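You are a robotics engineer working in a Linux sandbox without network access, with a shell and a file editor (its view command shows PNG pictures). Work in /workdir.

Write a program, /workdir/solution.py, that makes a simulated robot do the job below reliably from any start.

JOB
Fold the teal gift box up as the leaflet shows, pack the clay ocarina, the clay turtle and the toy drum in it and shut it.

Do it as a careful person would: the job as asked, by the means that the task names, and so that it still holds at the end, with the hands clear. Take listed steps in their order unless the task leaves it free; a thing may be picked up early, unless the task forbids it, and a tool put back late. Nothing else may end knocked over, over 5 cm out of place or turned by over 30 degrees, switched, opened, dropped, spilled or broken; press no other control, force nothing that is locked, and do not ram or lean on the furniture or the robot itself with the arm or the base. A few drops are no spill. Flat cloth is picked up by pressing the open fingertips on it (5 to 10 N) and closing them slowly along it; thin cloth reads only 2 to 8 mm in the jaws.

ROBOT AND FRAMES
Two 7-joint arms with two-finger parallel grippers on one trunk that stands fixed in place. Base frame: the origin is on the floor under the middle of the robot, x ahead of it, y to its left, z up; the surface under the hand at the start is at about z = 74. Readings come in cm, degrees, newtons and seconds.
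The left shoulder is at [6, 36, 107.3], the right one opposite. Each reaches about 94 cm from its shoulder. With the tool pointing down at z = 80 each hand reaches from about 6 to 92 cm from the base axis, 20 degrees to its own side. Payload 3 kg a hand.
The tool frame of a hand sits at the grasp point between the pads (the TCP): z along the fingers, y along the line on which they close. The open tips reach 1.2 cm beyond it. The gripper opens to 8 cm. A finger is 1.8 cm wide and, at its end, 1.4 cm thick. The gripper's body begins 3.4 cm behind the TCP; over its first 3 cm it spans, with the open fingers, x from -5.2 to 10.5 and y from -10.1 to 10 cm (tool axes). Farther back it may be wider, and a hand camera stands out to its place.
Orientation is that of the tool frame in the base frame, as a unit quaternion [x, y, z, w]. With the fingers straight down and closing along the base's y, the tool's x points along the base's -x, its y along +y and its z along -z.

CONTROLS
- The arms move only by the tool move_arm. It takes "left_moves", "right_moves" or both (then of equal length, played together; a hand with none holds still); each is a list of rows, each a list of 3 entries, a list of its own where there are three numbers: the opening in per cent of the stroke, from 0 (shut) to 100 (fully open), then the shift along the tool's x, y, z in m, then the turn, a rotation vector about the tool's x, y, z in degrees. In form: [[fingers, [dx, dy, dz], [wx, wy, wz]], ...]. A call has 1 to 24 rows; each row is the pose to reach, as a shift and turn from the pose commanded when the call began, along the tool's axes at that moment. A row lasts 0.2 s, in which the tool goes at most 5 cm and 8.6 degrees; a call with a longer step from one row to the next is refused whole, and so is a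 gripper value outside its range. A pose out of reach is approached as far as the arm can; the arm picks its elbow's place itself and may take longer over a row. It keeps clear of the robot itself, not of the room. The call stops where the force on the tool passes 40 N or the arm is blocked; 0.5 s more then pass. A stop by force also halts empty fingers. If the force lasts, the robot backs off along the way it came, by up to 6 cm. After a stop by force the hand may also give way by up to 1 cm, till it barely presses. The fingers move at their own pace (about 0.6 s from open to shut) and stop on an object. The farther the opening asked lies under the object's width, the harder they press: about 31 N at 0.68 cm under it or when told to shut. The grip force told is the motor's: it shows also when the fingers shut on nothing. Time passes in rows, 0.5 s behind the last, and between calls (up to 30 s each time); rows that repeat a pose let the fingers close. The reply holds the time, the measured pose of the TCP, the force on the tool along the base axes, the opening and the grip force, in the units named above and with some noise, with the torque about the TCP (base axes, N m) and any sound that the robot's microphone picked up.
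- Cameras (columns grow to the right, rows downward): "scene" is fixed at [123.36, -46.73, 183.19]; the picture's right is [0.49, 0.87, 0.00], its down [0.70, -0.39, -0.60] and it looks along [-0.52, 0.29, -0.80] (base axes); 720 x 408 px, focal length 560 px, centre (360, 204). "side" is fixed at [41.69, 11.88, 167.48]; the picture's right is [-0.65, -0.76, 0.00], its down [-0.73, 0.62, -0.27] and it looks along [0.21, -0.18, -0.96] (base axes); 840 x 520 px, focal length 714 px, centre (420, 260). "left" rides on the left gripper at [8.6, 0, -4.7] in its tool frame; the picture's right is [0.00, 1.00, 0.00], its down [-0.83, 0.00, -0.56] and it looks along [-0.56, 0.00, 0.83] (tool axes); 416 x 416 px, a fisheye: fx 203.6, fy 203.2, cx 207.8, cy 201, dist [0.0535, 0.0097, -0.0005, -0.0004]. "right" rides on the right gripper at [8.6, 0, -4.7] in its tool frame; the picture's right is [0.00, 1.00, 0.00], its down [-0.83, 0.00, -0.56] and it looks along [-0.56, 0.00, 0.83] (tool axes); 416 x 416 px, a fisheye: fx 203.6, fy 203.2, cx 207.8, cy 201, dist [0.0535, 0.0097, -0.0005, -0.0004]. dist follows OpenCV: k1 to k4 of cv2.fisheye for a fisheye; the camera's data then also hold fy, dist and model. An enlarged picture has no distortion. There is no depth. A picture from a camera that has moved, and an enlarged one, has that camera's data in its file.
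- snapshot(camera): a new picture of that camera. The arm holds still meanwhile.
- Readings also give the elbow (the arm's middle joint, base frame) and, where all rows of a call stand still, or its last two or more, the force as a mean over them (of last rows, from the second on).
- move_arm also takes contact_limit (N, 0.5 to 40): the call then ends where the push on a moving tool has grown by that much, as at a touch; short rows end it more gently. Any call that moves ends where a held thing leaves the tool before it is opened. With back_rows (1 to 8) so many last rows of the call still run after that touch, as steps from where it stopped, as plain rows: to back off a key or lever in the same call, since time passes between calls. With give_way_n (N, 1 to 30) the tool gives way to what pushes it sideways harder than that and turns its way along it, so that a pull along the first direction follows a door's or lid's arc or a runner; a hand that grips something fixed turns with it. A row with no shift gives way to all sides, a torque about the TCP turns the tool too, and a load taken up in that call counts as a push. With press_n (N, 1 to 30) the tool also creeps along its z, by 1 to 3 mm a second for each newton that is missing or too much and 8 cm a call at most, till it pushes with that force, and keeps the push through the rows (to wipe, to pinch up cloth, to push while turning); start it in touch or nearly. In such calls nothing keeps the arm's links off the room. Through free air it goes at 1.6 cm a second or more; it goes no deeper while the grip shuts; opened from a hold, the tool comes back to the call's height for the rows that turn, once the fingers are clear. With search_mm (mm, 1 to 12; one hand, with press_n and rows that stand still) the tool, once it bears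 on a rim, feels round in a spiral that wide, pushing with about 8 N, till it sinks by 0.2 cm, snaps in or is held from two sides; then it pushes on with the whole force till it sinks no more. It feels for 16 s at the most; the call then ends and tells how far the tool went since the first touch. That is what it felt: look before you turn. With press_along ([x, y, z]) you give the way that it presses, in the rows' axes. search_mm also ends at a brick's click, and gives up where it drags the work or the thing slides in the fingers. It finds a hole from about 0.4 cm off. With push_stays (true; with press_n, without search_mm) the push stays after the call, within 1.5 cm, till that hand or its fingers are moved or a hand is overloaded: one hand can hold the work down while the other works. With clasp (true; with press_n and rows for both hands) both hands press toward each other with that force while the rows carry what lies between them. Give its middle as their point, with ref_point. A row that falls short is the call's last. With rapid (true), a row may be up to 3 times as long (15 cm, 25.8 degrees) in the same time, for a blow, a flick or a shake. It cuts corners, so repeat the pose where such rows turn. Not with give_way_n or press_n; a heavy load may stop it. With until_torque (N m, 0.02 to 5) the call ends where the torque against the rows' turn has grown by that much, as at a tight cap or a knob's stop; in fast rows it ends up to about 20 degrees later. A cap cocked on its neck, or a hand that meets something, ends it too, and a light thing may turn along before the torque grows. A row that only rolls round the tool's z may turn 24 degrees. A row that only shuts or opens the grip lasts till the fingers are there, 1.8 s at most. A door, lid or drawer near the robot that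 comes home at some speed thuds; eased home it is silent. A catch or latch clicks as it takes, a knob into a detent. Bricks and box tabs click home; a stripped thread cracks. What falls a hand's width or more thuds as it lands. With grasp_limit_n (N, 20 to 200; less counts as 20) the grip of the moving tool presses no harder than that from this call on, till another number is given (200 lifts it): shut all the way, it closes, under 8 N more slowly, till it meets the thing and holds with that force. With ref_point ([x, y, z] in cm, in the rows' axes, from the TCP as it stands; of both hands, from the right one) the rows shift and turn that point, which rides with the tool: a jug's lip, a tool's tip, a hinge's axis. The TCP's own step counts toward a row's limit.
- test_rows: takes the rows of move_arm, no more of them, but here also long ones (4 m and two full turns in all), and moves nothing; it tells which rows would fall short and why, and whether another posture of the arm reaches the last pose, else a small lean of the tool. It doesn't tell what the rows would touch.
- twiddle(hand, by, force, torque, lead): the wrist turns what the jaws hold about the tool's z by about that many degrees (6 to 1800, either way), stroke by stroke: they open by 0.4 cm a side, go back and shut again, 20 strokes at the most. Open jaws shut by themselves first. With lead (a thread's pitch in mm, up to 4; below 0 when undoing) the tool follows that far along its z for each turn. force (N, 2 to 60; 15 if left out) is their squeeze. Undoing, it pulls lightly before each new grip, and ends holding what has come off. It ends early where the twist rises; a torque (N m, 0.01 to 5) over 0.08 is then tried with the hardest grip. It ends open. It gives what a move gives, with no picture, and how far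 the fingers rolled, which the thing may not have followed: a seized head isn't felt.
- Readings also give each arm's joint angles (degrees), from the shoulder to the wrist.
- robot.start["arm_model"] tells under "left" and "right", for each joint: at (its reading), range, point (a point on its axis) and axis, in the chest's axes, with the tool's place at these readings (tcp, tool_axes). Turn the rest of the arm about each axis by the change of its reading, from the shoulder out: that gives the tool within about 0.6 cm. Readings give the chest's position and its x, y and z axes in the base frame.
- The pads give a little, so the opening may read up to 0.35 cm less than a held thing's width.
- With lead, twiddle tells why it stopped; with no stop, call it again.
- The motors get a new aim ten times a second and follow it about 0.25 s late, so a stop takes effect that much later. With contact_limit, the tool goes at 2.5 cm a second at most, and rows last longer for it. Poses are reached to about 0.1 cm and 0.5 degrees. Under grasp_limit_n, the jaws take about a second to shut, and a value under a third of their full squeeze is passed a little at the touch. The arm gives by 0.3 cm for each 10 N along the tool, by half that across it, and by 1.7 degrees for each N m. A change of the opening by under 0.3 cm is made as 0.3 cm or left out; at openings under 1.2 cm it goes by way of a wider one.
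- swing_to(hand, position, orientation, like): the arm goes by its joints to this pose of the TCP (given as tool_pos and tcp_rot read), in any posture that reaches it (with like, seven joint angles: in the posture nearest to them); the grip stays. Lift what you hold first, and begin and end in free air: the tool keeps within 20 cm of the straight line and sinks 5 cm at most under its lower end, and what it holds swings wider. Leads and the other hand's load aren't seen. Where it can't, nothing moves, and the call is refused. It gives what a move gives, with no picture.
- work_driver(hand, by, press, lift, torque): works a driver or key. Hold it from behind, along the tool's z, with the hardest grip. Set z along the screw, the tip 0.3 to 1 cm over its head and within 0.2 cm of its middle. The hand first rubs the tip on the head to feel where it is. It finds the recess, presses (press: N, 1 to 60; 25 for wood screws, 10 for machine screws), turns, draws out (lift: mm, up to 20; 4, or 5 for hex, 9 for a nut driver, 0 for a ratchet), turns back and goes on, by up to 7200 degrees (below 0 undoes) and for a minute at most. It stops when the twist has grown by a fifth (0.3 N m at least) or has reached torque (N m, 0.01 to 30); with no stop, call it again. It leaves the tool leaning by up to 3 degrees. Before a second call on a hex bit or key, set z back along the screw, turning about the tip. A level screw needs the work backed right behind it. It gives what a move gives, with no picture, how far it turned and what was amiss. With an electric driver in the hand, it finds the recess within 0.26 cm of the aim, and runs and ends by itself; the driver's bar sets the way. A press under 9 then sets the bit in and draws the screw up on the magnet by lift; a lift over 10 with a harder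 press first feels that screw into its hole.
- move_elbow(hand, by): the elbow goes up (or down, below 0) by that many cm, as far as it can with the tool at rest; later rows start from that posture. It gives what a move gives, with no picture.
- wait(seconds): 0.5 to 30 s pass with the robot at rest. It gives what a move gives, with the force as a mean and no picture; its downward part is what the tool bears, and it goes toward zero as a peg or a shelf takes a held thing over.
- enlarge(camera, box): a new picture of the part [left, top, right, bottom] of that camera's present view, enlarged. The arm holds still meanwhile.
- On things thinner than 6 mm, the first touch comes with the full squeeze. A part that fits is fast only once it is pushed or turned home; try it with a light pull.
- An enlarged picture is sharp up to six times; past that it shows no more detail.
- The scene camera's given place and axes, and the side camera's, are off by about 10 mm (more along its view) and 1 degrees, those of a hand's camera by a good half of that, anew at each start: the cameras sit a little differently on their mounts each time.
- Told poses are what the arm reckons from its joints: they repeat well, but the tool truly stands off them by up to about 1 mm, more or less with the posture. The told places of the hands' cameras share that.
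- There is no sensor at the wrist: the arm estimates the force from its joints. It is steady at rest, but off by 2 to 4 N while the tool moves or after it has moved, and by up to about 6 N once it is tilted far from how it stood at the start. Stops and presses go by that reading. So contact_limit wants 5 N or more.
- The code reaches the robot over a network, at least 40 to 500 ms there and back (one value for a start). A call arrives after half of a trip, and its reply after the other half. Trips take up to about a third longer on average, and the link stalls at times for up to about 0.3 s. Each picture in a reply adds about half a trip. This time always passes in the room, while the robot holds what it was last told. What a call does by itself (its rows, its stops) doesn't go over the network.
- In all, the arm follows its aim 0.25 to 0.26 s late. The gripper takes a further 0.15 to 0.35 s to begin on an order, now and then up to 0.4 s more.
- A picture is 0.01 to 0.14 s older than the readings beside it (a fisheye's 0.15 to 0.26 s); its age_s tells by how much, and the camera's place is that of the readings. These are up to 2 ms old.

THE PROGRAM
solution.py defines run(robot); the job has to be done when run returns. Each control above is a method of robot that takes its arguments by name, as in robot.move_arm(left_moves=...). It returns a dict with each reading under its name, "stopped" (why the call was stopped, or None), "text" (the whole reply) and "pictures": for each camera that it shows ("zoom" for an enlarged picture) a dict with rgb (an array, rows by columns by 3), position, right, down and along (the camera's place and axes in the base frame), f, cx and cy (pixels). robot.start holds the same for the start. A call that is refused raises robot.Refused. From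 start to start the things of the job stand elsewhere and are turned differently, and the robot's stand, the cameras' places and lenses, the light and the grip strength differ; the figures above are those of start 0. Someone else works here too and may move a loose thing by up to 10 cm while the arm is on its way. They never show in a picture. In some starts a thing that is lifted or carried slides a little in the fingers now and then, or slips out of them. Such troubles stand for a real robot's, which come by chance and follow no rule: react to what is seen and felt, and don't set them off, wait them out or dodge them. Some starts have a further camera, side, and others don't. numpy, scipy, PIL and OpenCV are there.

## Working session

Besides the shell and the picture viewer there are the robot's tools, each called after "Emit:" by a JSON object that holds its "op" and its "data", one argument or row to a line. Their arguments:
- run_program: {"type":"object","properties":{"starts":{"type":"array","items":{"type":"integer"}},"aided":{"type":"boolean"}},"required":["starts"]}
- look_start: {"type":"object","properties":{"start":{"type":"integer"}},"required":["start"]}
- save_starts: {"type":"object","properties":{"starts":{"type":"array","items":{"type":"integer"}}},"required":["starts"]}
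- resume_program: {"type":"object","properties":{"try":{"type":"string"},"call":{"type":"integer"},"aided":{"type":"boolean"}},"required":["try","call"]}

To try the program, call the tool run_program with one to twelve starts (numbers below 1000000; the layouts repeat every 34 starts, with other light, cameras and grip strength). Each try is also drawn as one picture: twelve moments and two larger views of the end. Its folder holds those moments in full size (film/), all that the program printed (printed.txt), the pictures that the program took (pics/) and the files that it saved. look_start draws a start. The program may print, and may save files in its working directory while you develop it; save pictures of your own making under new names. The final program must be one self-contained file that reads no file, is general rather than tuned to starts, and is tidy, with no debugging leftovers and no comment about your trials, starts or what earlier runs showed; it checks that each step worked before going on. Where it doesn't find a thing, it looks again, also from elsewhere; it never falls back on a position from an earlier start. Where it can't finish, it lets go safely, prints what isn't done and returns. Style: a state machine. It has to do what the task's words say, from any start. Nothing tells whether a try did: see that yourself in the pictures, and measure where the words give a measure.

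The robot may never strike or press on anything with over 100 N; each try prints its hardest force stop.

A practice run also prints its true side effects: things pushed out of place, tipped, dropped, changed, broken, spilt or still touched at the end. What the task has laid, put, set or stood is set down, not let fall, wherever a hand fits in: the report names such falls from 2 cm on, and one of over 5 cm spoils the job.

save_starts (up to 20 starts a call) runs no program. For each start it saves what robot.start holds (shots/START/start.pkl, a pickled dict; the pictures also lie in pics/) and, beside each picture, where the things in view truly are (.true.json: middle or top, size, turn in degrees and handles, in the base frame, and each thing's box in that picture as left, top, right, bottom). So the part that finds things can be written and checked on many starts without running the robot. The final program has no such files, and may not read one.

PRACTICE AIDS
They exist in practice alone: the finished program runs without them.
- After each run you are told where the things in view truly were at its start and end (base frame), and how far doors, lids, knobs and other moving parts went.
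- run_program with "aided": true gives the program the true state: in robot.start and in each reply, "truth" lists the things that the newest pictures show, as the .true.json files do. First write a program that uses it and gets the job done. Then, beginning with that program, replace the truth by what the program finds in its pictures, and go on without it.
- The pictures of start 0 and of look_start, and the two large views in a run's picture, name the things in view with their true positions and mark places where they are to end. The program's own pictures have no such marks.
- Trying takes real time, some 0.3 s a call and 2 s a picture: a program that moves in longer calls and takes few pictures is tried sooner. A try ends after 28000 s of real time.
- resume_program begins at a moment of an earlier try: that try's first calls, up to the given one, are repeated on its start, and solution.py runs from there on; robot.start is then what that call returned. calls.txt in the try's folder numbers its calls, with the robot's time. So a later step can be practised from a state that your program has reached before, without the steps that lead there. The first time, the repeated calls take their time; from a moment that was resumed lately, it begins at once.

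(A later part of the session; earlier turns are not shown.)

```bash
cd /workdir && cat src/f_steps.py
```

```text
# ---------------------------------------------------------------- folding

def lifted(pose, by):
    return pose._replace(place=pose.place + vec(0, 0, by))


def over(pose, height):
    """That pose with the fingertips at this height over the table."""
    return lifted(pose, TABLE + height - pose.place[2] - TIP * pose.axes[2, 2])


class Crease:
    """One spot on a crease, with a panel of that length lying flat beyond it."""

    def __init__(self, box, way, at, length, beside):
        self.box, self.way, self.at, self.length, self.beside = box, way, at, length, vec(*beside)

    def point(self, out, z):
        return vec(*self.beside + (self.at + out) * unit(self.way), z)

    def on_panel(self, angle, radius):
        """How far out and up the panel's outer face is at that fold and radius."""
        return radius * unit(angle) + SKIN * vec(sind(angle), 1 - cosd(angle))

    def finger_back(self, out, z, head, tilt=0.0, lean=0.0):
        """The back of the shut fingers faces the crease; the hand tilts away from it."""
        sense = sind(self.way - head)
        return self.box.pose(self.point(out, z), head, lean, sense * tilt, aside=-sense * FINGER)

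    def finger_side(self, out, z, lean, ahead=HALF_WIDTH):
        """The side of the shut fingers faces the crease; the camera faces away from it."""
        return self.box.pose(self.point(out, z), self.way, lean, ahead=-ahead)


class Folder:
    """The hand movements that fold the box. Each takes the box as it was last seen."""

    def __init__(self, arms):
        self.arms = arms

    def hold(self, hand, pose, force):
        """Comes down on the card and keeps it pressed to the table."""
        self.arms.go(hand, lifted(pose, 0.6))
        self.arms.touch(hand, lifted(pose, -0.9))
        self.arms.press(hand, force, stay=True)
        if abs(self.arms.measured(hand).place[2] - pose.place[2]) > 0.9:
            raise Failed('the %s hand found nothing to hold down' % hand)

    def take_wall(self, hand, pose, force=30):
        if not 0.12 < self.arms.grip(hand, pose, force) < 0.7:
            raise Failed('the %s hand did not get hold of the card' % hand)

    def lift_edge(self, hand, crease, head, force, top=48):
        """Feels for a flat panel's edge, bites into it with that force and raises it: it then stays off the table."""
        def finger(out, z=0.0, tilt=0.0):
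            return crease.finger_back(out, level + z, head, tilt)

        def push():
            return (arms.force(hand) - free) @ out

        arms, edge, level = self.arms, crease.length, 0.0
        out = crease.box.axes @ vec(*unit(crease.way), 0)
        arms.go(hand, over(finger(edge + 0.9), arms.tips(hand)[2] - TABLE), finger(edge + 1.1, 1.5))
        if arms.touch(hand, finger(edge + 0.9, 0.3), step=0.25):
            raise Failed('something lies in the way of the %s hand' % hand)
        if arms.touch(hand, finger(edge + 0.9, -0.25), step=0.06):
            level = np.clip(arms.tips(hand)[2] - TABLE + 0.02, -0.08, 0.08)
        arms.go(hand, finger(edge + 0.8))
        free = arms.force(hand)
        for _ in range(6):
            arms.touch(hand, finger(edge - 1.2), step=0.15)
            felt, bite = edge + (arms.measured(hand).place - finger(edge).place) @ out, 0.28
            arms.go(hand, finger(felt - bite))
            if push() > 3.3:
                break
        else:
            raise Failed('the %s hand did not feel the edge' % hand)
        while push() < force and bite < 0.6:
            bite += 0.12
            arms.go(hand, finger(felt - bite))
        crease.at += felt - edge
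        arms.go(hand, *[finger(*crease.on_panel(a, edge - bite), np.interp(a, (10, 50), (0, 15))) for a in steps(0, top, 3)])
        arms.go(hand, finger(edge + 1, 2.15, 10), step=1)

    def push_over(self, hand, crease, finger, top, force=0):
        """Gets under a raised panel and folds it to that angle, or till it resists with that force.

        finger(out, z, angle) gives the poses.
        """
        def at(angle):
            radius = crease.length - np.interp(angle, (15, 50, 90, 130), (0.25, 0.8, 1.2, 1.0))
            return finger(*crease.on_panel(angle, radius) - (0, np.interp(angle, (15, 50, 75), (0.6, 0.4, 0))), angle)

        easy = top - 25 if force else top
        self.arms.go(hand, finger(crease.length + 1, 2.2, 15), finger(crease.length + 0.8, 0.5, 15), at(15))
        self.arms.go(hand, *map(at, steps(15, easy, 5.5)))
        if force:
            self.arms.go(hand, *map(at, steps(easy, top, 1.8)), contact_limit=force)
        self.arms.go(hand, *map(at, steps(easy, 0.45 * top, 10)))

    def drag(self, box, goal):
        """Moves the flat blank to a new stand under the fingertips, which slip by about a fifth of the way."""
        arms = self.arms
        stands = [Box(*box.stand + share * (goal - box.stand)) for share in np.linspace(-0.12, 1.12, 5)]
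        ways = {hand: [stand.pose((10.2 * SIDE[hand], 0, 0.45), outward(hand), 8, 0, 6) for stand in stands]
                for hand in HANDS}
        if max(stretch(hand, pose) for hand in HANDS for pose in ways[hand]) > REACH + 1.5:
            way = [stand.pose((0, 0, 0.45), outward('right'), 8, 0, 6) for stand in stands]
            ways = {'right': way}
            self.stand_aside('left')
        arms.move({hand: [over(way[0], 12), lifted(way[0], 0.6)] for hand, way in ways.items()})
        arms.move({hand: [lifted(way[0], -0.9)] for hand, way in ways.items()}, step=0.3, contact_limit=5)
        arms.move({hand: [arms.aim[hand]] * 5 for hand in ways}, press_n=9)
        arms.move({hand: [lifted(pose, arms.aim[hand].place[2] - pose.place[2]) for pose in way[1:]]
                   for hand, way in ways.items()}, step=0.6, turn=2, press_n=9)
        arms.move({hand: [arms.raised(hand, 3)] for hand in ways}, step=1)

    def slide(self, box, goal):
        """Moves the box to a new stand by a side wall, if one is up."""
        arms = self.arms

        def way(hand):
            slant = 90 - box.folds[hand + ' side']
            return [stand.pose((SIDE[hand] * (SIDE_AT + 3 * sind(slant)), 0, 3.1), 90, 0, -SIDE[hand] * slant)
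                    for stand in (box, *sweep(box, goal))]

        hands = [hand for hand in HANDS if box.folds[hand + ' side'] > 55]
        if not hands:
            self.drag(box, goal)
            return
        hand = min(hands, key=lambda hand: max(stretch(hand, pose) for pose in way(hand)))
        start, *rest = way(hand)
        self.stand_aside(OTHER[hand])
        arms.go(hand, over(start, 16)._replace(opening=3.5), start._replace(opening=3.5))
        self.take_wall(hand, start)
        arms.go(hand, *rest, step=0.8, turn=2)
        arms.go(hand, *[rest[-1]._replace(opening=3.0)] * 2)

    def stand_aside(self, hand):
        self.arms.go(hand, Frame(0, 0).pose((48, 36 * SIDE[hand], 35), 180 - 90 * SIDE[hand], opening=8))

    def fold_side(self, box, hand):
        """Folds a side far past upright, since it springs back, while the other hand holds the base."""
        other, crease = OTHER[hand], Crease(box, outward(hand), SIDE_AT, WALL, (0, 0))
        holding = box.pose((3.8 * SIDE[other], 0, 0.45), outward(other), 10, 0, 4)
        flat = box.folds[hand + ' side'] < 14
        ready = crease.finger_back(WALL + 2, 12, 90) if flat else crease.finger_side(WALL + 1, 12, 9)
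        self.arms.move({hand: [ready], other: [over(holding, 12)]})
        self.hold(other, holding, 24)
        if flat:
            self.lift_edge(hand, crease, 90, 8, 52)
        self.push_over(hand, crease, lambda out, z, _: crease.finger_side(out, z, 9), 162, 27)
        self.arms.go(hand, self.arms.raised(hand, 4))

    def square_sides(self, box):
        """Pushes sides that have sunk upright again, from both hands at once."""
        creases = {hand: Crease(box, outward(hand), SIDE_AT, WALL, (0, 2)) for hand in HANDS}

        def way(*points, **options):
            self.arms.move({hand: [crease.finger_side(out, z, 10) for out, z in points]
                            for hand, crease in creases.items()}, **options)

        way((6, 13), (6, 1.5))
        way((3.5, 1.5), (0.9, 3.6), step=0.5)
        way((-0.3, 3.8), step=0.15, contact_limit=10)
        way((1.5, 3.8), (2, 13), step=1.5)

    def fold_ears(self, box, hand, ends):
        """One open hand sweeps a side's ears in, its inner finger backing the wall; the other holds the far side."""
        arms, s, other = self.arms, SIDE[hand], OTHER[hand]

        def holding(slant, opening=0.0):
            return box.pose((-s * (SIDE_AT + 2.6 * sind(slant)), 0, SKIN + 2.6 * cosd(slant)), 90, 0, s * slant, opening)

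        def spanning(end, inner, outer):
            inner, outer = vec(*inner) * (s, end), vec(*outer) * (s, end)
            head = np.degrees(np.arctan2(*(outer - inner)[::-1] * end)) - 90 * s
            return box.pose((*(inner + outer) / 2, 2.6), head, 8 * cosd(outward(hand) - head),
                            8 * sind(outward(hand) - head), np.linalg.norm(outer - inner) - 1.3)

        arms.move({hand: [box.pose((14 * s, 0, 13), outward(hand), 12, 0, 6.5)], other: [over(holding(8, 5), 12)]})
        arms.go(other, holding(8, 5))
        self.take_wall(other, holding(8))
        arms.go(other, lifted(holding(20), -0.1), turn=4)
        for end in ends:
            way = [spanning(end, *fingers) for fingers in (
                ((5.9, 3), (12.2, 9.3)), ((6.65, 3), (9.3, 10.3)), ((6.65, 2.5), (7, 10.6)), ((6.65, 2), (5, 10)),
                ((6.4, 0.5), (4.4, 8.2)), ((6, -2), (4.4, 5.6)), ((6, -3.5), (5.2, 4.2)), ((6, -4.5), (6, 3.4)))]
            arms.go(hand, lifted(way[0], 6), way[0])
            arms.go(hand, *way[1:], way[-1], step=0.9, turn=4)
            arms.go(hand, *way[-2:2:-1], lifted(way[3], 6), step=1.5)
        arms.go(hand, box.pose((15 * s, 0, 14), outward(hand), 12, 0, 6.5))
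        arms.go(other, holding(8), *[holding(8, 4)] * 3, turn=4)

    def hold_lid_flat(self, box, hand):
        pose = box.pose((2.8 * SIDE[hand], 16.5, 0.65), 90, 6, -12 * SIDE[hand])
        self.arms.go(hand, over(pose, 14))
        self.hold(hand, pose, 22)

    def curl_front(self, box):
        """Stands the inner wall up, to have a handle for the front wall."""
        hand, other = roles(box)
        head, crease = outward(hand), Crease(box, 270, 12.45, INNER_EDGE - 12.45, (0, 0))

        def at(angle):
            """The finger rises with the edge: a downward drag would fold the inner wall before the wall top."""
            out, z = crease.on_panel(angle, crease.length)
            lag = np.interp(angle, (10, 25, 60, 100), (0.8, 0.6, 0.2, 0.6))
            return crease.finger_back(out, z - lag, head, np.interp(angle, (10, 45, 100), (10, 17, 15)))

        self.hold_lid_flat(box, other)
        self.arms.go(hand, crease.finger_back(crease.length + 1, 14, head))
        if box.folds['wall top'] + box.folds['inner wall'] < 14:
            self.lift_edge(hand, crease, head, 4.5, 52)
        self.arms.go(hand, *[crease.finger_back(crease.length + 0.8, z, head, 10) for z in (2.2, 0.3)], at(10))
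        self.arms.go(hand, *map(at, steps(10, 100, 4)))
        self.arms.go(hand, *map(at, steps(100, 45, 10)))

    def raise_front(self, box):
        """Grips the inner wall and carries the front wall up by it."""
        arms, (hand, other) = self.arms, roles(box)

        def pose(y, z, opening, tilt=0.0):
            return box.pose((0, y, z), outward(hand), 4, SIDE[hand] * tilt, opening)

        def carried(angle):
            tilt = np.interp(angle, (0, 30, 90), (0, 10, 15))
            y = -END_AT - WALL * cosd(angle) + np.interp(angle, (0, 20, 70, 90), (-0.33, 0, 0.18, 0))
            return pose(y + 2.25 * sind(tilt), SKIN + WALL * sind(angle) + 2.25 * cosd(tilt), 0, tilt)

        self.hold_lid_flat(box, other)
        arms.go(hand, pose(-13.9, 14, 8), pose(-13.9, 2.2, 8))
        arms.go(hand, *[pose(-12.6 - opening / 6, 2.4 - opening / 40, opening) for opening in steps(8, 1, 0.5)])
        self.take_wall(hand, carried(0))
        arms.go(hand, *map(carried, steps(0, 87, 3)))
        arms.go(hand, *[pose(-7 - opening / 2, 7.6, opening) for opening in steps(0, 8, 1)], pose(-11, 14, 8))

    def hold_ears(self, box, hand):
        """Draws both back ears in and down: that holds the tray, with its sides upright and all ears low."""
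        arms = self.arms
        y = np.mean([box.local(box.face(side + ' back ear', (12.55 * s, 10.7)))[1] for side, s in SIDE.items()])
        pose = box.pose((0, y, 5), 90, 32, 0, 8)
        arms.go(hand, over(pose, 14), over(pose, 6.7))
        arms.touch(hand, over(pose, 4.5))
        arms.press(hand, 14, [arms.raised(hand, 0, opening) for opening in np.repeat((7.3, 6.6, 5.8, 5), 4)])
        arms.press(hand, 16, stay=True)
        if arms.tips(hand)[2] < TABLE + 4.3:
            raise Failed('the %s hand slipped off the ears' % hand)

    def tuck_front(self, box):
        """Sweeps the inner wall over the ears and down into the tray, and fastens it there."""
        arms, (hand, other) = self.arms, roles(box)
        s = SIDE[hand]

        def leading(y, z, opening=4.6, tilt=0.0):
            """The back of the finger that faces the lid is there; the hand tilts toward the front."""
            return box.pose((3 * s, y, z), outward(hand), 2, -s * tilt, opening, aside=s * (opening / 2 + FINGER))

        if box.folds['wall top'] + box.folds['inner wall'] < 70:
            keys = (-14.5, 7.3), (-11, 7.6), (-9, 8), (-6, 7.9), (-3.5, 7), (-3, 5.8)
        else:
            keys = (-6, 7.2, 8, 25), (1, 7.6, 8, 25), (-2, 6.2, 4.8, 15)
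        arms.go(hand, lifted(leading(*keys[0]), 7))
        self.hold_ears(box, other)
        arms.go(hand, leading(*keys[0]))
        arms.go(hand, *[leading(*key) for key in keys[1:]], step=0.6, turn=3)
        if not arms.go(hand, leading(-2.8, 4.5, 4.2), leading(-3.1, 1.25, 4.2), step=0.3, contact_limit=28):
            self.seat_tabs(box)
        arms.go(hand, *[arms.aim[hand]._replace(opening=4.6)] * 3, leading(-3.3, 8), leading(-9, 12))
        arms.go(other, arms.raised(other, 3), step=1)

    def straddling(self, box, opening, tilt=0.0):
        hand = roles(box)[0]
        return box.pose((3 * SIDE[hand], -6.83, 1.25), outward(hand), 2, SIDE[hand] * tilt, opening)

    def seat_tabs(self, box):
        """Pinches the inner wall to the front wall, rocking it over the base, and presses its tabs home by the palm."""
        arms, hand = self.arms, roles(box)[0]
        arms.go(hand, *[self.straddling(box, opening) for opening in np.repeat((3.4, 2.6, 1.8), 3)], grasp_limit_n=40)
        for _ in range(7):
            width = arms.grip(hand, self.straddling(box, 0), 40)
            if width > 1.1:
                arms.go(hand, *[self.straddling(box, 0, tilt) for tilt in (3, 6, 6, 3, 0, -3, -3, 0, 0)], grasp_limit_n=40)
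            elif width > 0.7:
                lightly = self.straddling(box, width - 0.2)
                arms.go(hand, *[lightly] * 6)
                arms.touch(hand, lifted(lightly, -1), step=0.15)
                arms.press(hand, 20, [arms.aim[hand]] * 6)
                arms.press(hand, 16, [arms.raised(hand, 0, 2.0)] * 6)
                arms.go(hand, self.straddling(box, 2))
            if arms.clicks and width <= 1.1 or width <= 0.7:
                return

    def reseat_tabs(self, box):
        hand, astride = roles(box)[0], self.straddling(box, 4.2)
        self.arms.go(hand, over(astride, 14), over(astride, 6))
        self.arms.go(hand, astride, step=0.5, contact_limit=10)
        self.seat_tabs(box)
        self.arms.go(hand, *[self.arms.raised(hand, 0, 4.2)] * 3, over(astride, 12))

    def lid_holder(self, box, hand, spot, angle, clear=0.0):
        """The pose that holds the lid at that spot (U, Y and the hand's lean) while it slopes by that angle."""
        s, (u, y, lean) = SIDE[hand], spot
        point = vec(END_AT, 0.3 + HALF_WIDTH * sind(lean)) + (y - END_AT) * unit(angle) + clear * unit(angle + 90)
        return box.pose((u * s, *point), outward(hand), lean, -s * min(angle, box.lid_slope(), 30), 4)

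    def hold_lid(self, box, hand, spot):
        """Presses the lid, which may slope up, flat to the table."""
        way = [self.lid_holder(box, hand, spot, angle) for angle in steps(box.lid_slope() + 12, 5, 4)]
        self.arms.go(hand, over(way[0], 18), *way)
        self.hold(hand, self.lid_holder(box, hand, spot, 0, 0.15), 24)

    def release_lid(self, box, hand, spot):
        top = box.lid_slope() + 8
        self.arms.go(hand, *[self.lid_holder(box, hand, spot, angle) for angle in steps(0, top, 3)],
                     self.lid_holder(box, hand, spot, top, 8))

    def hold_front(self, box, hand, lean):
        """Holds the tray down by one finger on the front wall's top."""
        pose = box.pose((6 * SIDE[hand], -7, WALL + 0.45), 270, lean, 0, 8, aside=-4.7 * SIDE[hand])
        self.arms.go(hand, over(pose, 16))
        self.hold(hand, pose, 15)

    def bend_flap(self, box):
        """Folds the flap just past upright: it has to stay springy to hold the lid shut."""
        (other, hand), spot = roles(box), (5.2, 17, 18)
        head, crease = outward(hand), Crease(box, 90, FLAP_AT - 0.1, FLAP, (4.4 * SIDE[hand], 0))
        ready = crease.finger_back(FLAP + 1.5, 4, head, 0, 3)
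        beside = ready._replace(place=ready.place + 9 * SIDE[hand] * box.axes[:, 0])
        self.arms.set_elbows(ELBOWS_OUT)
        self.hold_lid(box, other, spot)
        self.arms.go(hand, over(beside, 14), beside, ready)
        if box.folds['flap'] < 14:
            self.lift_edge(hand, crease, head, 8)
        self.push_over(hand, crease, lambda out, z, angle: crease.finger_back(
            out, z, head, np.interp(angle, (15, 50, 100), (8, 15, 10)), np.interp(angle, (30, 90), (0, 8))), 100)
        self.arms.go(hand, ready, beside, over(beside, 14))
        self.release_lid(box, other, spot)

    def raise_back(self, box):
        """Carries the back wall upright by the flap, lets the lid sink back and folds the flap over again."""
        arms, (other, hand) = self.arms, roles(box)
        s, back, lid = SIDE[hand], box.folds['back wall'], box.folds['lid']

        def carried(angle, bend, tilt, opening=0.0):
            point = vec(END_AT, SKIN) + WALL * unit(angle) + (LID - 0.05) * unit(angle + bend) + 1.5 * unit(90 + tilt)
            return box.pose((3 * s, *point + opening / 8 * unit(tilt)), outward(hand), 10, -s * tilt, opening)

        first = min(box.lid_slope(), 20)
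        self.hold_front(box, other, 15)
        arms.go(hand, over(carried(back, lid, first, 8), 20), *[carried(back, lid, first, o) for o in steps(8.5, 1, 0.5)])
        self.take_wall(hand, carried(back, lid, first))
        arms.go(hand, *[carried(angle, np.clip(0.3 * angle, lid, 6), np.interp(angle, (back, 50), (first, 14)))
                        for angle in steps(back, 92, 2)])
        arms.go(hand, *[carried(angle, 0, np.interp(angle, (30, 70), (40, 14))) for angle in steps(92, 30, 3)])
        arms.go(hand, *[carried(30, 0, tilt, opening) for tilt, opening in ((36, 2), (30, 4), (24, 6), (20, 7))])
        arms.go(hand, arms.raised(hand, 7))

    def fold_wing(self, box, hand):
        """Folds this hand's wing right over, so that it then stays upright."""
        crease, spot = Crease(box, outward(hand), WING_AT, WING, (0, 20.2)), (4.7, 19.6, 7)
        self.arms.set_elbows(ELBOWS_OUT)
        self.hold_lid(box, OTHER[hand], spot)
        self.arms.go(hand, crease.finger_side(WING + 4.5, 14, 9), crease.finger_side(WING + 2.5, 4, 9))
        if box.folds[hand + ' wing'] < 14:
            self.arms.go(hand, crease.finger_back(WING + 2.2, 4, 90))
            self.lift_edge(hand, crease, 90, 8)
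        self.push_over(hand, crease, lambda out, z, _: crease.finger_side(out, z, 9), 175)
        self.arms.go(hand, self.arms.raised(hand, 4), box.pose((18 * SIDE[hand], 14, 16), outward(hand)))
        self.release_lid(box, OTHER[hand], spot)

    def shut(self, box):
        """Swings the lid over by its flap, bends the flap in against a backstop and pushes the lid home."""
        arms, (other, hand) = self.arms, roles(box)
        s = SIDE[hand]

        def on_lid(back, lid, inset):
            return vec(END_AT, SKIN) + WALL * unit(back) + (LID - inset) * unit(back + lid) + SKIN * unit(back + lid - 90)

        def on_flap(back, lid, flap, out):
            return (on_lid(back, lid, 0) - SKIN * unit(back + lid - 90)
                    + out * unit(back + lid + flap) + SKIN * unit(back + lid + flap - 90))

        def pose(point, tilt, opening, aside):
            return box.pose((3 * s, *point), outward(hand), 8, s * tilt, opening, aside=s * aside)

        def pushing(back, lid, flap, tilt, opening):
            pad = back + lid + flap > 180 - tilt
            return pose(on_flap(back, lid, flap, 3.4 - FINGER * pad), tilt, opening, -opening / 2 - FINGER * (not pad))

        def tucking(back, lid, flap, inset, hover):
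            point = on_flap(back, lid, flap, 2.2)
            span = point - on_lid(back, lid, inset) - hover * unit(back + lid - 90)
            return pose(point, np.degrees(np.arctan2(span[1], -span[0])), np.linalg.norm(span), -np.linalg.norm(span) / 2)

        def closing(back, lid, tilt, opening):
            return pose(on_lid(back, lid, 2.6), tilt, opening, opening / 2)

        def through(shape, *keys, **options):
            way = []
            for a, b in zip(vec(*keys), vec(*keys[1:])):
                count = int(max(abs(sum(b[:2] - a[:2])) / 2.5, abs(b[2] - a[2]) / 5)) + 1
                way += [shape(*a + (b - a) * share) for share in steps(0, 1, 1 / count)]
            return arms.go(hand, *way, **options)

        def backstop(y, z, u=0.0, lean=33):
            return box.pose((s * u, y, z), 90, lean, 0, 8)

        back, lid, flap = (box.folds[name] for name in ('back wall', 'lid', 'flap'))
        first, last = (back, lid, flap, 10, 2), (89, 54, 57, -16, 3.6)
        if back + lid < 110:
            self.hold_front(box, other, 22)
            behind = pushing(*first)._replace(place=pushing(*first).place + 1.5 * box.axes[:, 1])
            arms.go(hand, lifted(behind, 8), behind, pushing(*first))
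            keys = [(back + 6, lid + 5, flap + 8, 12, 2), (48, 16, 60, 15, 3), (70, 22, 62, 15, 3.6)]
            through(pushing, first, keys[0], *[key for key in keys[1:] if sum(key[:2]) > back + lid + 18],
                    (88, 30, 61, 10, 3.6))
            arms.go(other, arms.raised(other, 1), box.pose((-14 * s, -9, 9), 270, 22, 0, 8, aside=4.7 * s))
            through(pushing, (88, 30, 61, 10, 3.6), last)
        else:
            arms.go(hand, lifted(pushing(*last), 12))
            arms.go(hand, pushing(*last), step=0.6)
        arms.go(other, box.pose((-26 * s, 2, 14), outward(other), opening=8), backstop(14, 12, -22, 10),
                backstop(12.5, 6), backstop(10, 4))
        arms.go(other, backstop(8.05, 4), step=0.4)
        through(tucking, (89, 54, 57, 0.8, 0.8), (89, 56, 70, 1.2, 0.7), (89, 58, 85, 1.8, 0.4), (89, 60, 107, 2.4, 0.2),
                (89, 68, 107, 2.6, 0))
        jammed = through(tucking, (89, 68, 107, 2.6, 0), (89, 77, 107, 2.6, 0), contact_limit=14)
        if not jammed:
            through(closing, (89, 77, -35, 3.1), (89, 78, -12, 4), (89, 80, 5, 4.6))
        arms.go(other, backstop(11, 4.2), backstop(14, 14, -20, 10))
        if jammed:
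            raise Failed('the flap caught on the front wall')
        through(closing, (89, 80, 5, 4.6), (88.5, 86, 5, 4.6), (88.5, 92.5, 4, 4.6), step=0.2)
        arms.go(hand, arms.raised(hand, 1.5), step=0.4)
```

```bash
cd /workdir && cat src/g_job.py
```

```text
# ---------------------------------------------------------------- the job

WIDE, CLOSE = [53, 46, 363, 356], [128, 116, 288, 276]      # parts of a hand camera's picture
SIDES = ['left side', 'right side']
EARS = [hand + end for hand in HANDS for end in (' back ear', ' front ear')]
FRONT = ['front wall', 'wall top', 'inner wall']
TRAY = dict.fromkeys(SIDES + EARS + FRONT, 90)
TOP = ['back wall', 'lid', 'flap', 'left wing', 'right wing']
OVERVIEWS = [{'left': ((62, 15, 30), 180, -34), 'right': ((59, -15, 30), 180, -34)},
             {'left': ((64, 8, 29), 0, 0), 'right': ((67, -24, 29), 0, 0)},
             {'left': ((70, 12, 30), 90, -10), 'right': ((70, -18, 30), 270, 10)}]


class Job:
    """The state machine. Each state acts, looks at the result and names the state that follows."""

    def __init__(self, robot):
        self.robot = robot
        self.arms = Arms(robot)
        self.folder = Folder(self.arms)
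        self.mounts = {hand: np.zeros(6) for hand in HANDS}
        self.box = self.desk = None
        self.toys = {}
        self.loose = []         # creases that may have moved since the last look
        self.expected = {}      # where the step under way should leave them

    # -- looking

    def view(self, hand, part=WIDE):
        picture = self.robot.enlarge(camera=hand, box=part)['pictures']['zoom']
        view = View(hand, picture, self.arms.measured(hand).axes)
        view.mount(self.mounts[hand])
        return view

    def rise(self):
        """Takes both hands up and a little apart, clear of the box."""
        arms = self.arms
        low = TABLE + 16 - min(arms.tips(hand)[2] for hand in HANDS)
        if low > 1:
            heights = {hand: np.clip(TABLE + 30 - arms.tips(hand)[2], 0, low) for hand in HANDS}
            arms.move({hand: [arms.shifted(hand, height * vec(0, 0.25 * SIDE[hand], 1))] for hand, height in heights.items()})

    def views_from(self, poses):
        self.rise()
        self.arms.move({hand: [pose] * 3 for hand, pose in poses.items()})
        self.arms.set_elbows(ELBOWS_UP)
        return [self.view(hand) for hand in HANDS]

    def overview(self, index):
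        return self.views_from({hand: Frame(0, 0).pose(*spot, opening=8) for hand, spot in OVERVIEWS[index].items()})

    def views_of_box(self):
        span = self.box.local(self.box.refolded(self.expected).edges())[:, 1]
        return self.views_from({hand: self.box.pose((15 * SIDE[hand], (span.min() + span.max()) / 2, 28),
                                                    outward(hand), opening=8) for hand in HANDS})

    def match(self, views):
        """The box that explains these views best, starting from what was last seen and what was expected."""
        guesses = [self.box.refolded(self.expected), self.box][:2 if self.expected else 1]
        best = min((fit_box(views, guess, self.loose) for guess in guesses), key=lambda box: misfit(views, box))
        if misfit(views, best) > 0.06:
            found = [fit_box(views, box, self.loose) for guess in guesses for box in search_box(views, guess.folds)]
            best = min([best, *found], key=lambda box: misfit(views, box))
        return best

    def look(self):
        """Finds the box and the toys anew. A box that has moved far is looked at again from its new place."""
        for attempt in range(4):
            views = self.views_of_box() if attempt != 2 else self.overview(0)
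            found = self.match(views)
            good = misfit(views, found) < 0.15
            moved = np.linalg.norm((found.origin - self.box.origin))
            if good:
                self.box, self.expected = found, {}
                self.see_toys(views)
                if moved < 5 and attempt != 2:
                    return
        raise Failed('the box is not to be made out')

    def see_toys(self, views):
        """Notes where the toys are; one that these views don't show keeps its place."""
        seen = {name: find_toy(views, kind, self.desk, self.box) for name, kind in KINDS.items()}
        self.toys.update({name: toy for name, toy in seen.items() if toy})
        return [name for name, toy in seen.items() if toy]

    def folded(self, names, least):
        return all(self.box.folds[name] > least for name in names)

    # -- states

    def survey(self):
        """Finds the flat blank, and by it the true mounts of the cameras; then the table and the toys."""
        views = self.overview(0)
        found = search_box(views, {})
        if not found:
            found = search_box(self.overview(2), {})
        if not found:
            raise Failed('the blank is not in sight')
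        self.box = min(found, key=lambda box: misfit(views, box))
        views += self.views_of_box() + self.overview(1)
        box, mounts = calibrate(views, self.box)
        if max(np.median(np.abs(view.gaps(box, view.skyline(box)))) for view in views) > 0.8:
            raise Failed('the views of the blank disagree')
        self.box, self.mounts, self.desk = box, mounts, Desk(views, box)
        self.see_toys(views)
        return 'place'

    def site(self, phase, *later, always=False):
        """Slides the box if the phase can't well be done where it stands. Tells whether it did."""
        siting = Siting(self.box, self.desk, {name: toy for name, toy in self.toys.items() if name in self.unpacked()})
        trouble = siting.trouble(self.box.stand, phase) + lack(6, abs(self.box.stand[2] - siting.yaw))
        if trouble < 1.2 and not always:
            return False
        goal = siting.best(phase, later)
        if np.abs(goal - self.box.stand).max() < 1.5 or not always and siting.trouble(goal, phase) > trouble - 0.8:
            return False
        self.folder.slide(self.box, goal)
        self.box = Box(*goal, self.box.folds)
        self.look()
        return True

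    def place(self):
        return 'place' if self.site('tray', 'lid', 'shut', always=True) and self.site('tray', 'lid', 'shut') else 'sides'

    def sides(self):
        self.loose = SIDES
        hands = [hand for hand in ('right', 'left') if not self.folded([hand + ' side'], 73)]
        if not hands:
            return 'ears'
        if not self.site('tray', 'lid', 'shut'):
            self.expected = {hands[0] + ' side': 82}
            self.folder.fold_side(self.box, hands[0])
            self.look()
        return 'sides'

    def ears(self):
        self.loose = SIDES + EARS
        if not self.folded(SIDES, 62):
            self.expected = dict.fromkeys(SIDES, 76)
            self.folder.square_sides(self.box)
            self.look()
            return 'ears'
        for hand in ('right', 'left'):
            ends = {end: hand + name for end, name in ((1, ' back ear'), (-1, ' front ear'))
                    if not self.folded([hand + name], 62)}
            if ends:
                if not self.site('tray', 'lid', 'shut'):
                    self.expected = dict.fromkeys(ends.values(), 84)
                    self.folder.fold_ears(self.box, hand, ends)
                    self.look()
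                return 'ears'
        return 'front wall'

    def front_wall(self):
        self.loose = SIDES + FRONT
        folds = self.box.folds
        if folds['front wall'] > 22:
            return 'inner wall'
        if self.site('tray', 'lid', 'shut'):
            return 'front wall'
        if folds['wall top'] + folds['inner wall'] < 30:
            self.expected = {'wall top': 32, 'inner wall': 13}
            self.folder.curl_front(self.box)
        else:
            self.expected = {'front wall': 40}
            self.folder.raise_front(self.box)
        self.look()
        return 'front wall'

    def inner_wall(self):
        self.loose = SIDES + FRONT
        if self.folded(['front wall'], 80):
            return 'tabs'
        if not self.site('tray', 'lid', 'shut'):
            self.expected, self.arms.clicks = TRAY, 0
            self.folder.tuck_front(self.box)
            self.look()
        return 'inner wall'

    def tabs(self):
        """The wall may stand wedged though its tabs are not in their slots: only their click tells."""
        if not self.folded(['front wall'], 80):
            return 'inner wall'
        if self.arms.clicks:
            self.box = self.box.refolded(TRAY)
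            return 'back wall'
        self.expected = {'front wall': 52, 'wall top': 54, 'inner wall': 55}
        self.folder.reseat_tabs(self.box)
        self.look()
        return 'tabs'

    def back_wall(self):
        self.loose = TOP
        if self.folded(['back wall'], 13) and self.folded(['flap'], 38):
            return 'wings'
        if self.site('lid', 'shut'):
            return 'back wall'
        if not self.folded(['flap'], 22):
            self.expected = {'flap': 50}
            self.folder.bend_flap(self.box)
        else:
            self.expected = {'back wall': 23, 'lid': 8, 'flap': 46}
            self.folder.raise_back(self.box)
        self.look()
        return 'back wall'

    def wings(self):
        hands = [hand for hand in HANDS if not self.folded([hand + ' wing'], 86)]
        if not hands:
            return 'pack'
        if not self.site('lid', 'shut'):
            self.expected = {hands[0] + ' wing': 93}
            self.folder.fold_wing(self.box, hands[0])
            self.look()
        return 'wings'

    def unpacked(self):
        return [name for name in KINDS if name not in self.toys or not stowed(name, self.toys[name], self.box, 0.4)]

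    def pack(self):
        if not self.unpacked():
            return 'shut'
        name = self.unpacked()[0]
        if name not in self.toys:
            if not any(name in self.see_toys(self.overview(index)) for index in range(len(OVERVIEWS))):
                raise Failed('the %s is not in sight' % name)
        else:
            self.lay_in(name, *self.pick_up(name))
            self.look()
        return 'pack'

    def surroundings(self, name):
        others = {other: toy for other, toy in self.toys.items() if other != name}
        return others, np.vstack([self.desk.obstacles, self.box.edges(), toy_points(others)])

    def pick_up(self, name):
        """Goes to the toy, takes a last close look at it and grips it. Gives the hand and where it is to go."""
        arms = self.arms
        others, points = self.surroundings(name)
        slots = {hand: slot(name, hand, self.box, others, points) for hand in HANDS}
        ways = grasps(name, self.toys[name], points)
        hand = min(ways, key=lambda hand: ways[hand][0] + slots[hand][0])
        pose = ways[hand][1]
        self.folder.stand_aside(OTHER[hand])
        above = pose._replace(place=pose.place - 9 * pose.axes[:, 2])
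        arms.go(hand, over(above, 20), above, above, above)
        planned = self.toys.pop(name)
        toy = find_toy([self.view(hand, CLOSE)], KINDS[name], self.desk, self.box)
        if toy:
            self.toys[name] = toy
        if not toy or np.linalg.norm(toy.place - planned.place) > 1.5:
            raise Failed('the %s is not where it was seen' % name)
        pose = pose._replace(place=pose.place + toy.place - planned.place)
        arms.go(hand, pose._replace(place=pose.place - 2.8 * pose.axes[:, 2]), step=2.5)
        if arms.touch(hand, pose, step=0.5) and arms.aim[hand].place[2] > pose.place[2] + 0.7:
            raise Failed('the fingers met something beside the %s' % name)
        if arms.grip(hand, arms.aim[hand], 22) < 2.5:
            raise Failed('the %s was missed' % name)
        return hand, slots[hand][1]

    def lay_in(self, name, hand, goal):
        arms, width = self.arms, self.arms.opening(hand)
        _, points = self.surroundings(name)
        start, goal = arms.aim[hand], goal._replace(opening=0.0)
        for height in np.arange(7.5, 18, 1.5):
            way = [over(start, height), over(goal, height)]
            if all(clearance(pose._replace(opening=width), points, KINDS[name].radius) > 1
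                   for pose in arms.between(hand, *way)):
                break
        del self.toys[name]
        arms.go(hand, *way, step=2.5, turn=7)
        arms.go(hand, lifted(goal, 1.5), step=1.5)
        if arms.opening(hand) < 2.5:
            raise Failed('the %s has slipped out' % name)
        arms.touch(hand, lifted(goal, -0.6), step=0.25)
        arms.go(hand, *[arms.aim[hand]._replace(opening=min(8.0, arms.opening(hand) + 0.9))] * 4)
        arms.go(hand, arms.raised(hand, 6), step=1.5)

    def shut(self):
        if self.site('shut'):
            return 'shut'
        self.expected = {'back wall': 89, 'lid': 91, 'flap': 90}
        self.folder.shut(self.box)
        self.look()
        return 'done' if self.box.lid_slope() > 174 else 'shut'

    # -- running

    def let_go(self):
        """After a mishap: sets down what is carried, opens the fingers a little and lifts both hands clear."""
        arms = self.arms
        try:
            for hand in HANDS:
                if arms.holds_toy(hand):
                    arms.touch(hand, over(arms.aim[hand], GRASP_LEVEL), step=0.5)
            arms.move({hand: [arms.raised(hand, 0, min(8.0, arms.opening(hand) + 1)) if arms.grips(hand)
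                              else arms.raised(hand, 2)] * 4 for hand in HANDS})
            self.rise()
        except (Failed, self.robot.Refused) as error:
            print('While letting go:', error)

    def run(self, state='survey'):
        visits = Counter()
        while state != 'done':
            visits[state] += 1
            if visits[state] > VISITS[state]:
                self.let_go()
                print('Not done:', ', '.join(list(VISITS)[list(VISITS).index(state):]))
                return
            try:
                if self.arms.upset and self.desk:
                    self.look()
                self.arms.upset = False
                state = getattr(self, state.replace(' ', '_'))()
            except (Failed, self.robot.Refused) as error:
                print('Trouble with %s: %s' % (state, error))
                self.let_go()
                self.arms.upset = True
        print('The box is folded, packed and shut.')


VISITS = {'survey': 4, 'place': 4, 'sides': 9, 'ears': 8, 'front wall': 8, 'inner wall': 8, 'tabs': 6, 'back wall': 9,
          'wings': 7, 'pack': 14, 'shut': 5}


def run(robot):
    Job(robot).run()
```

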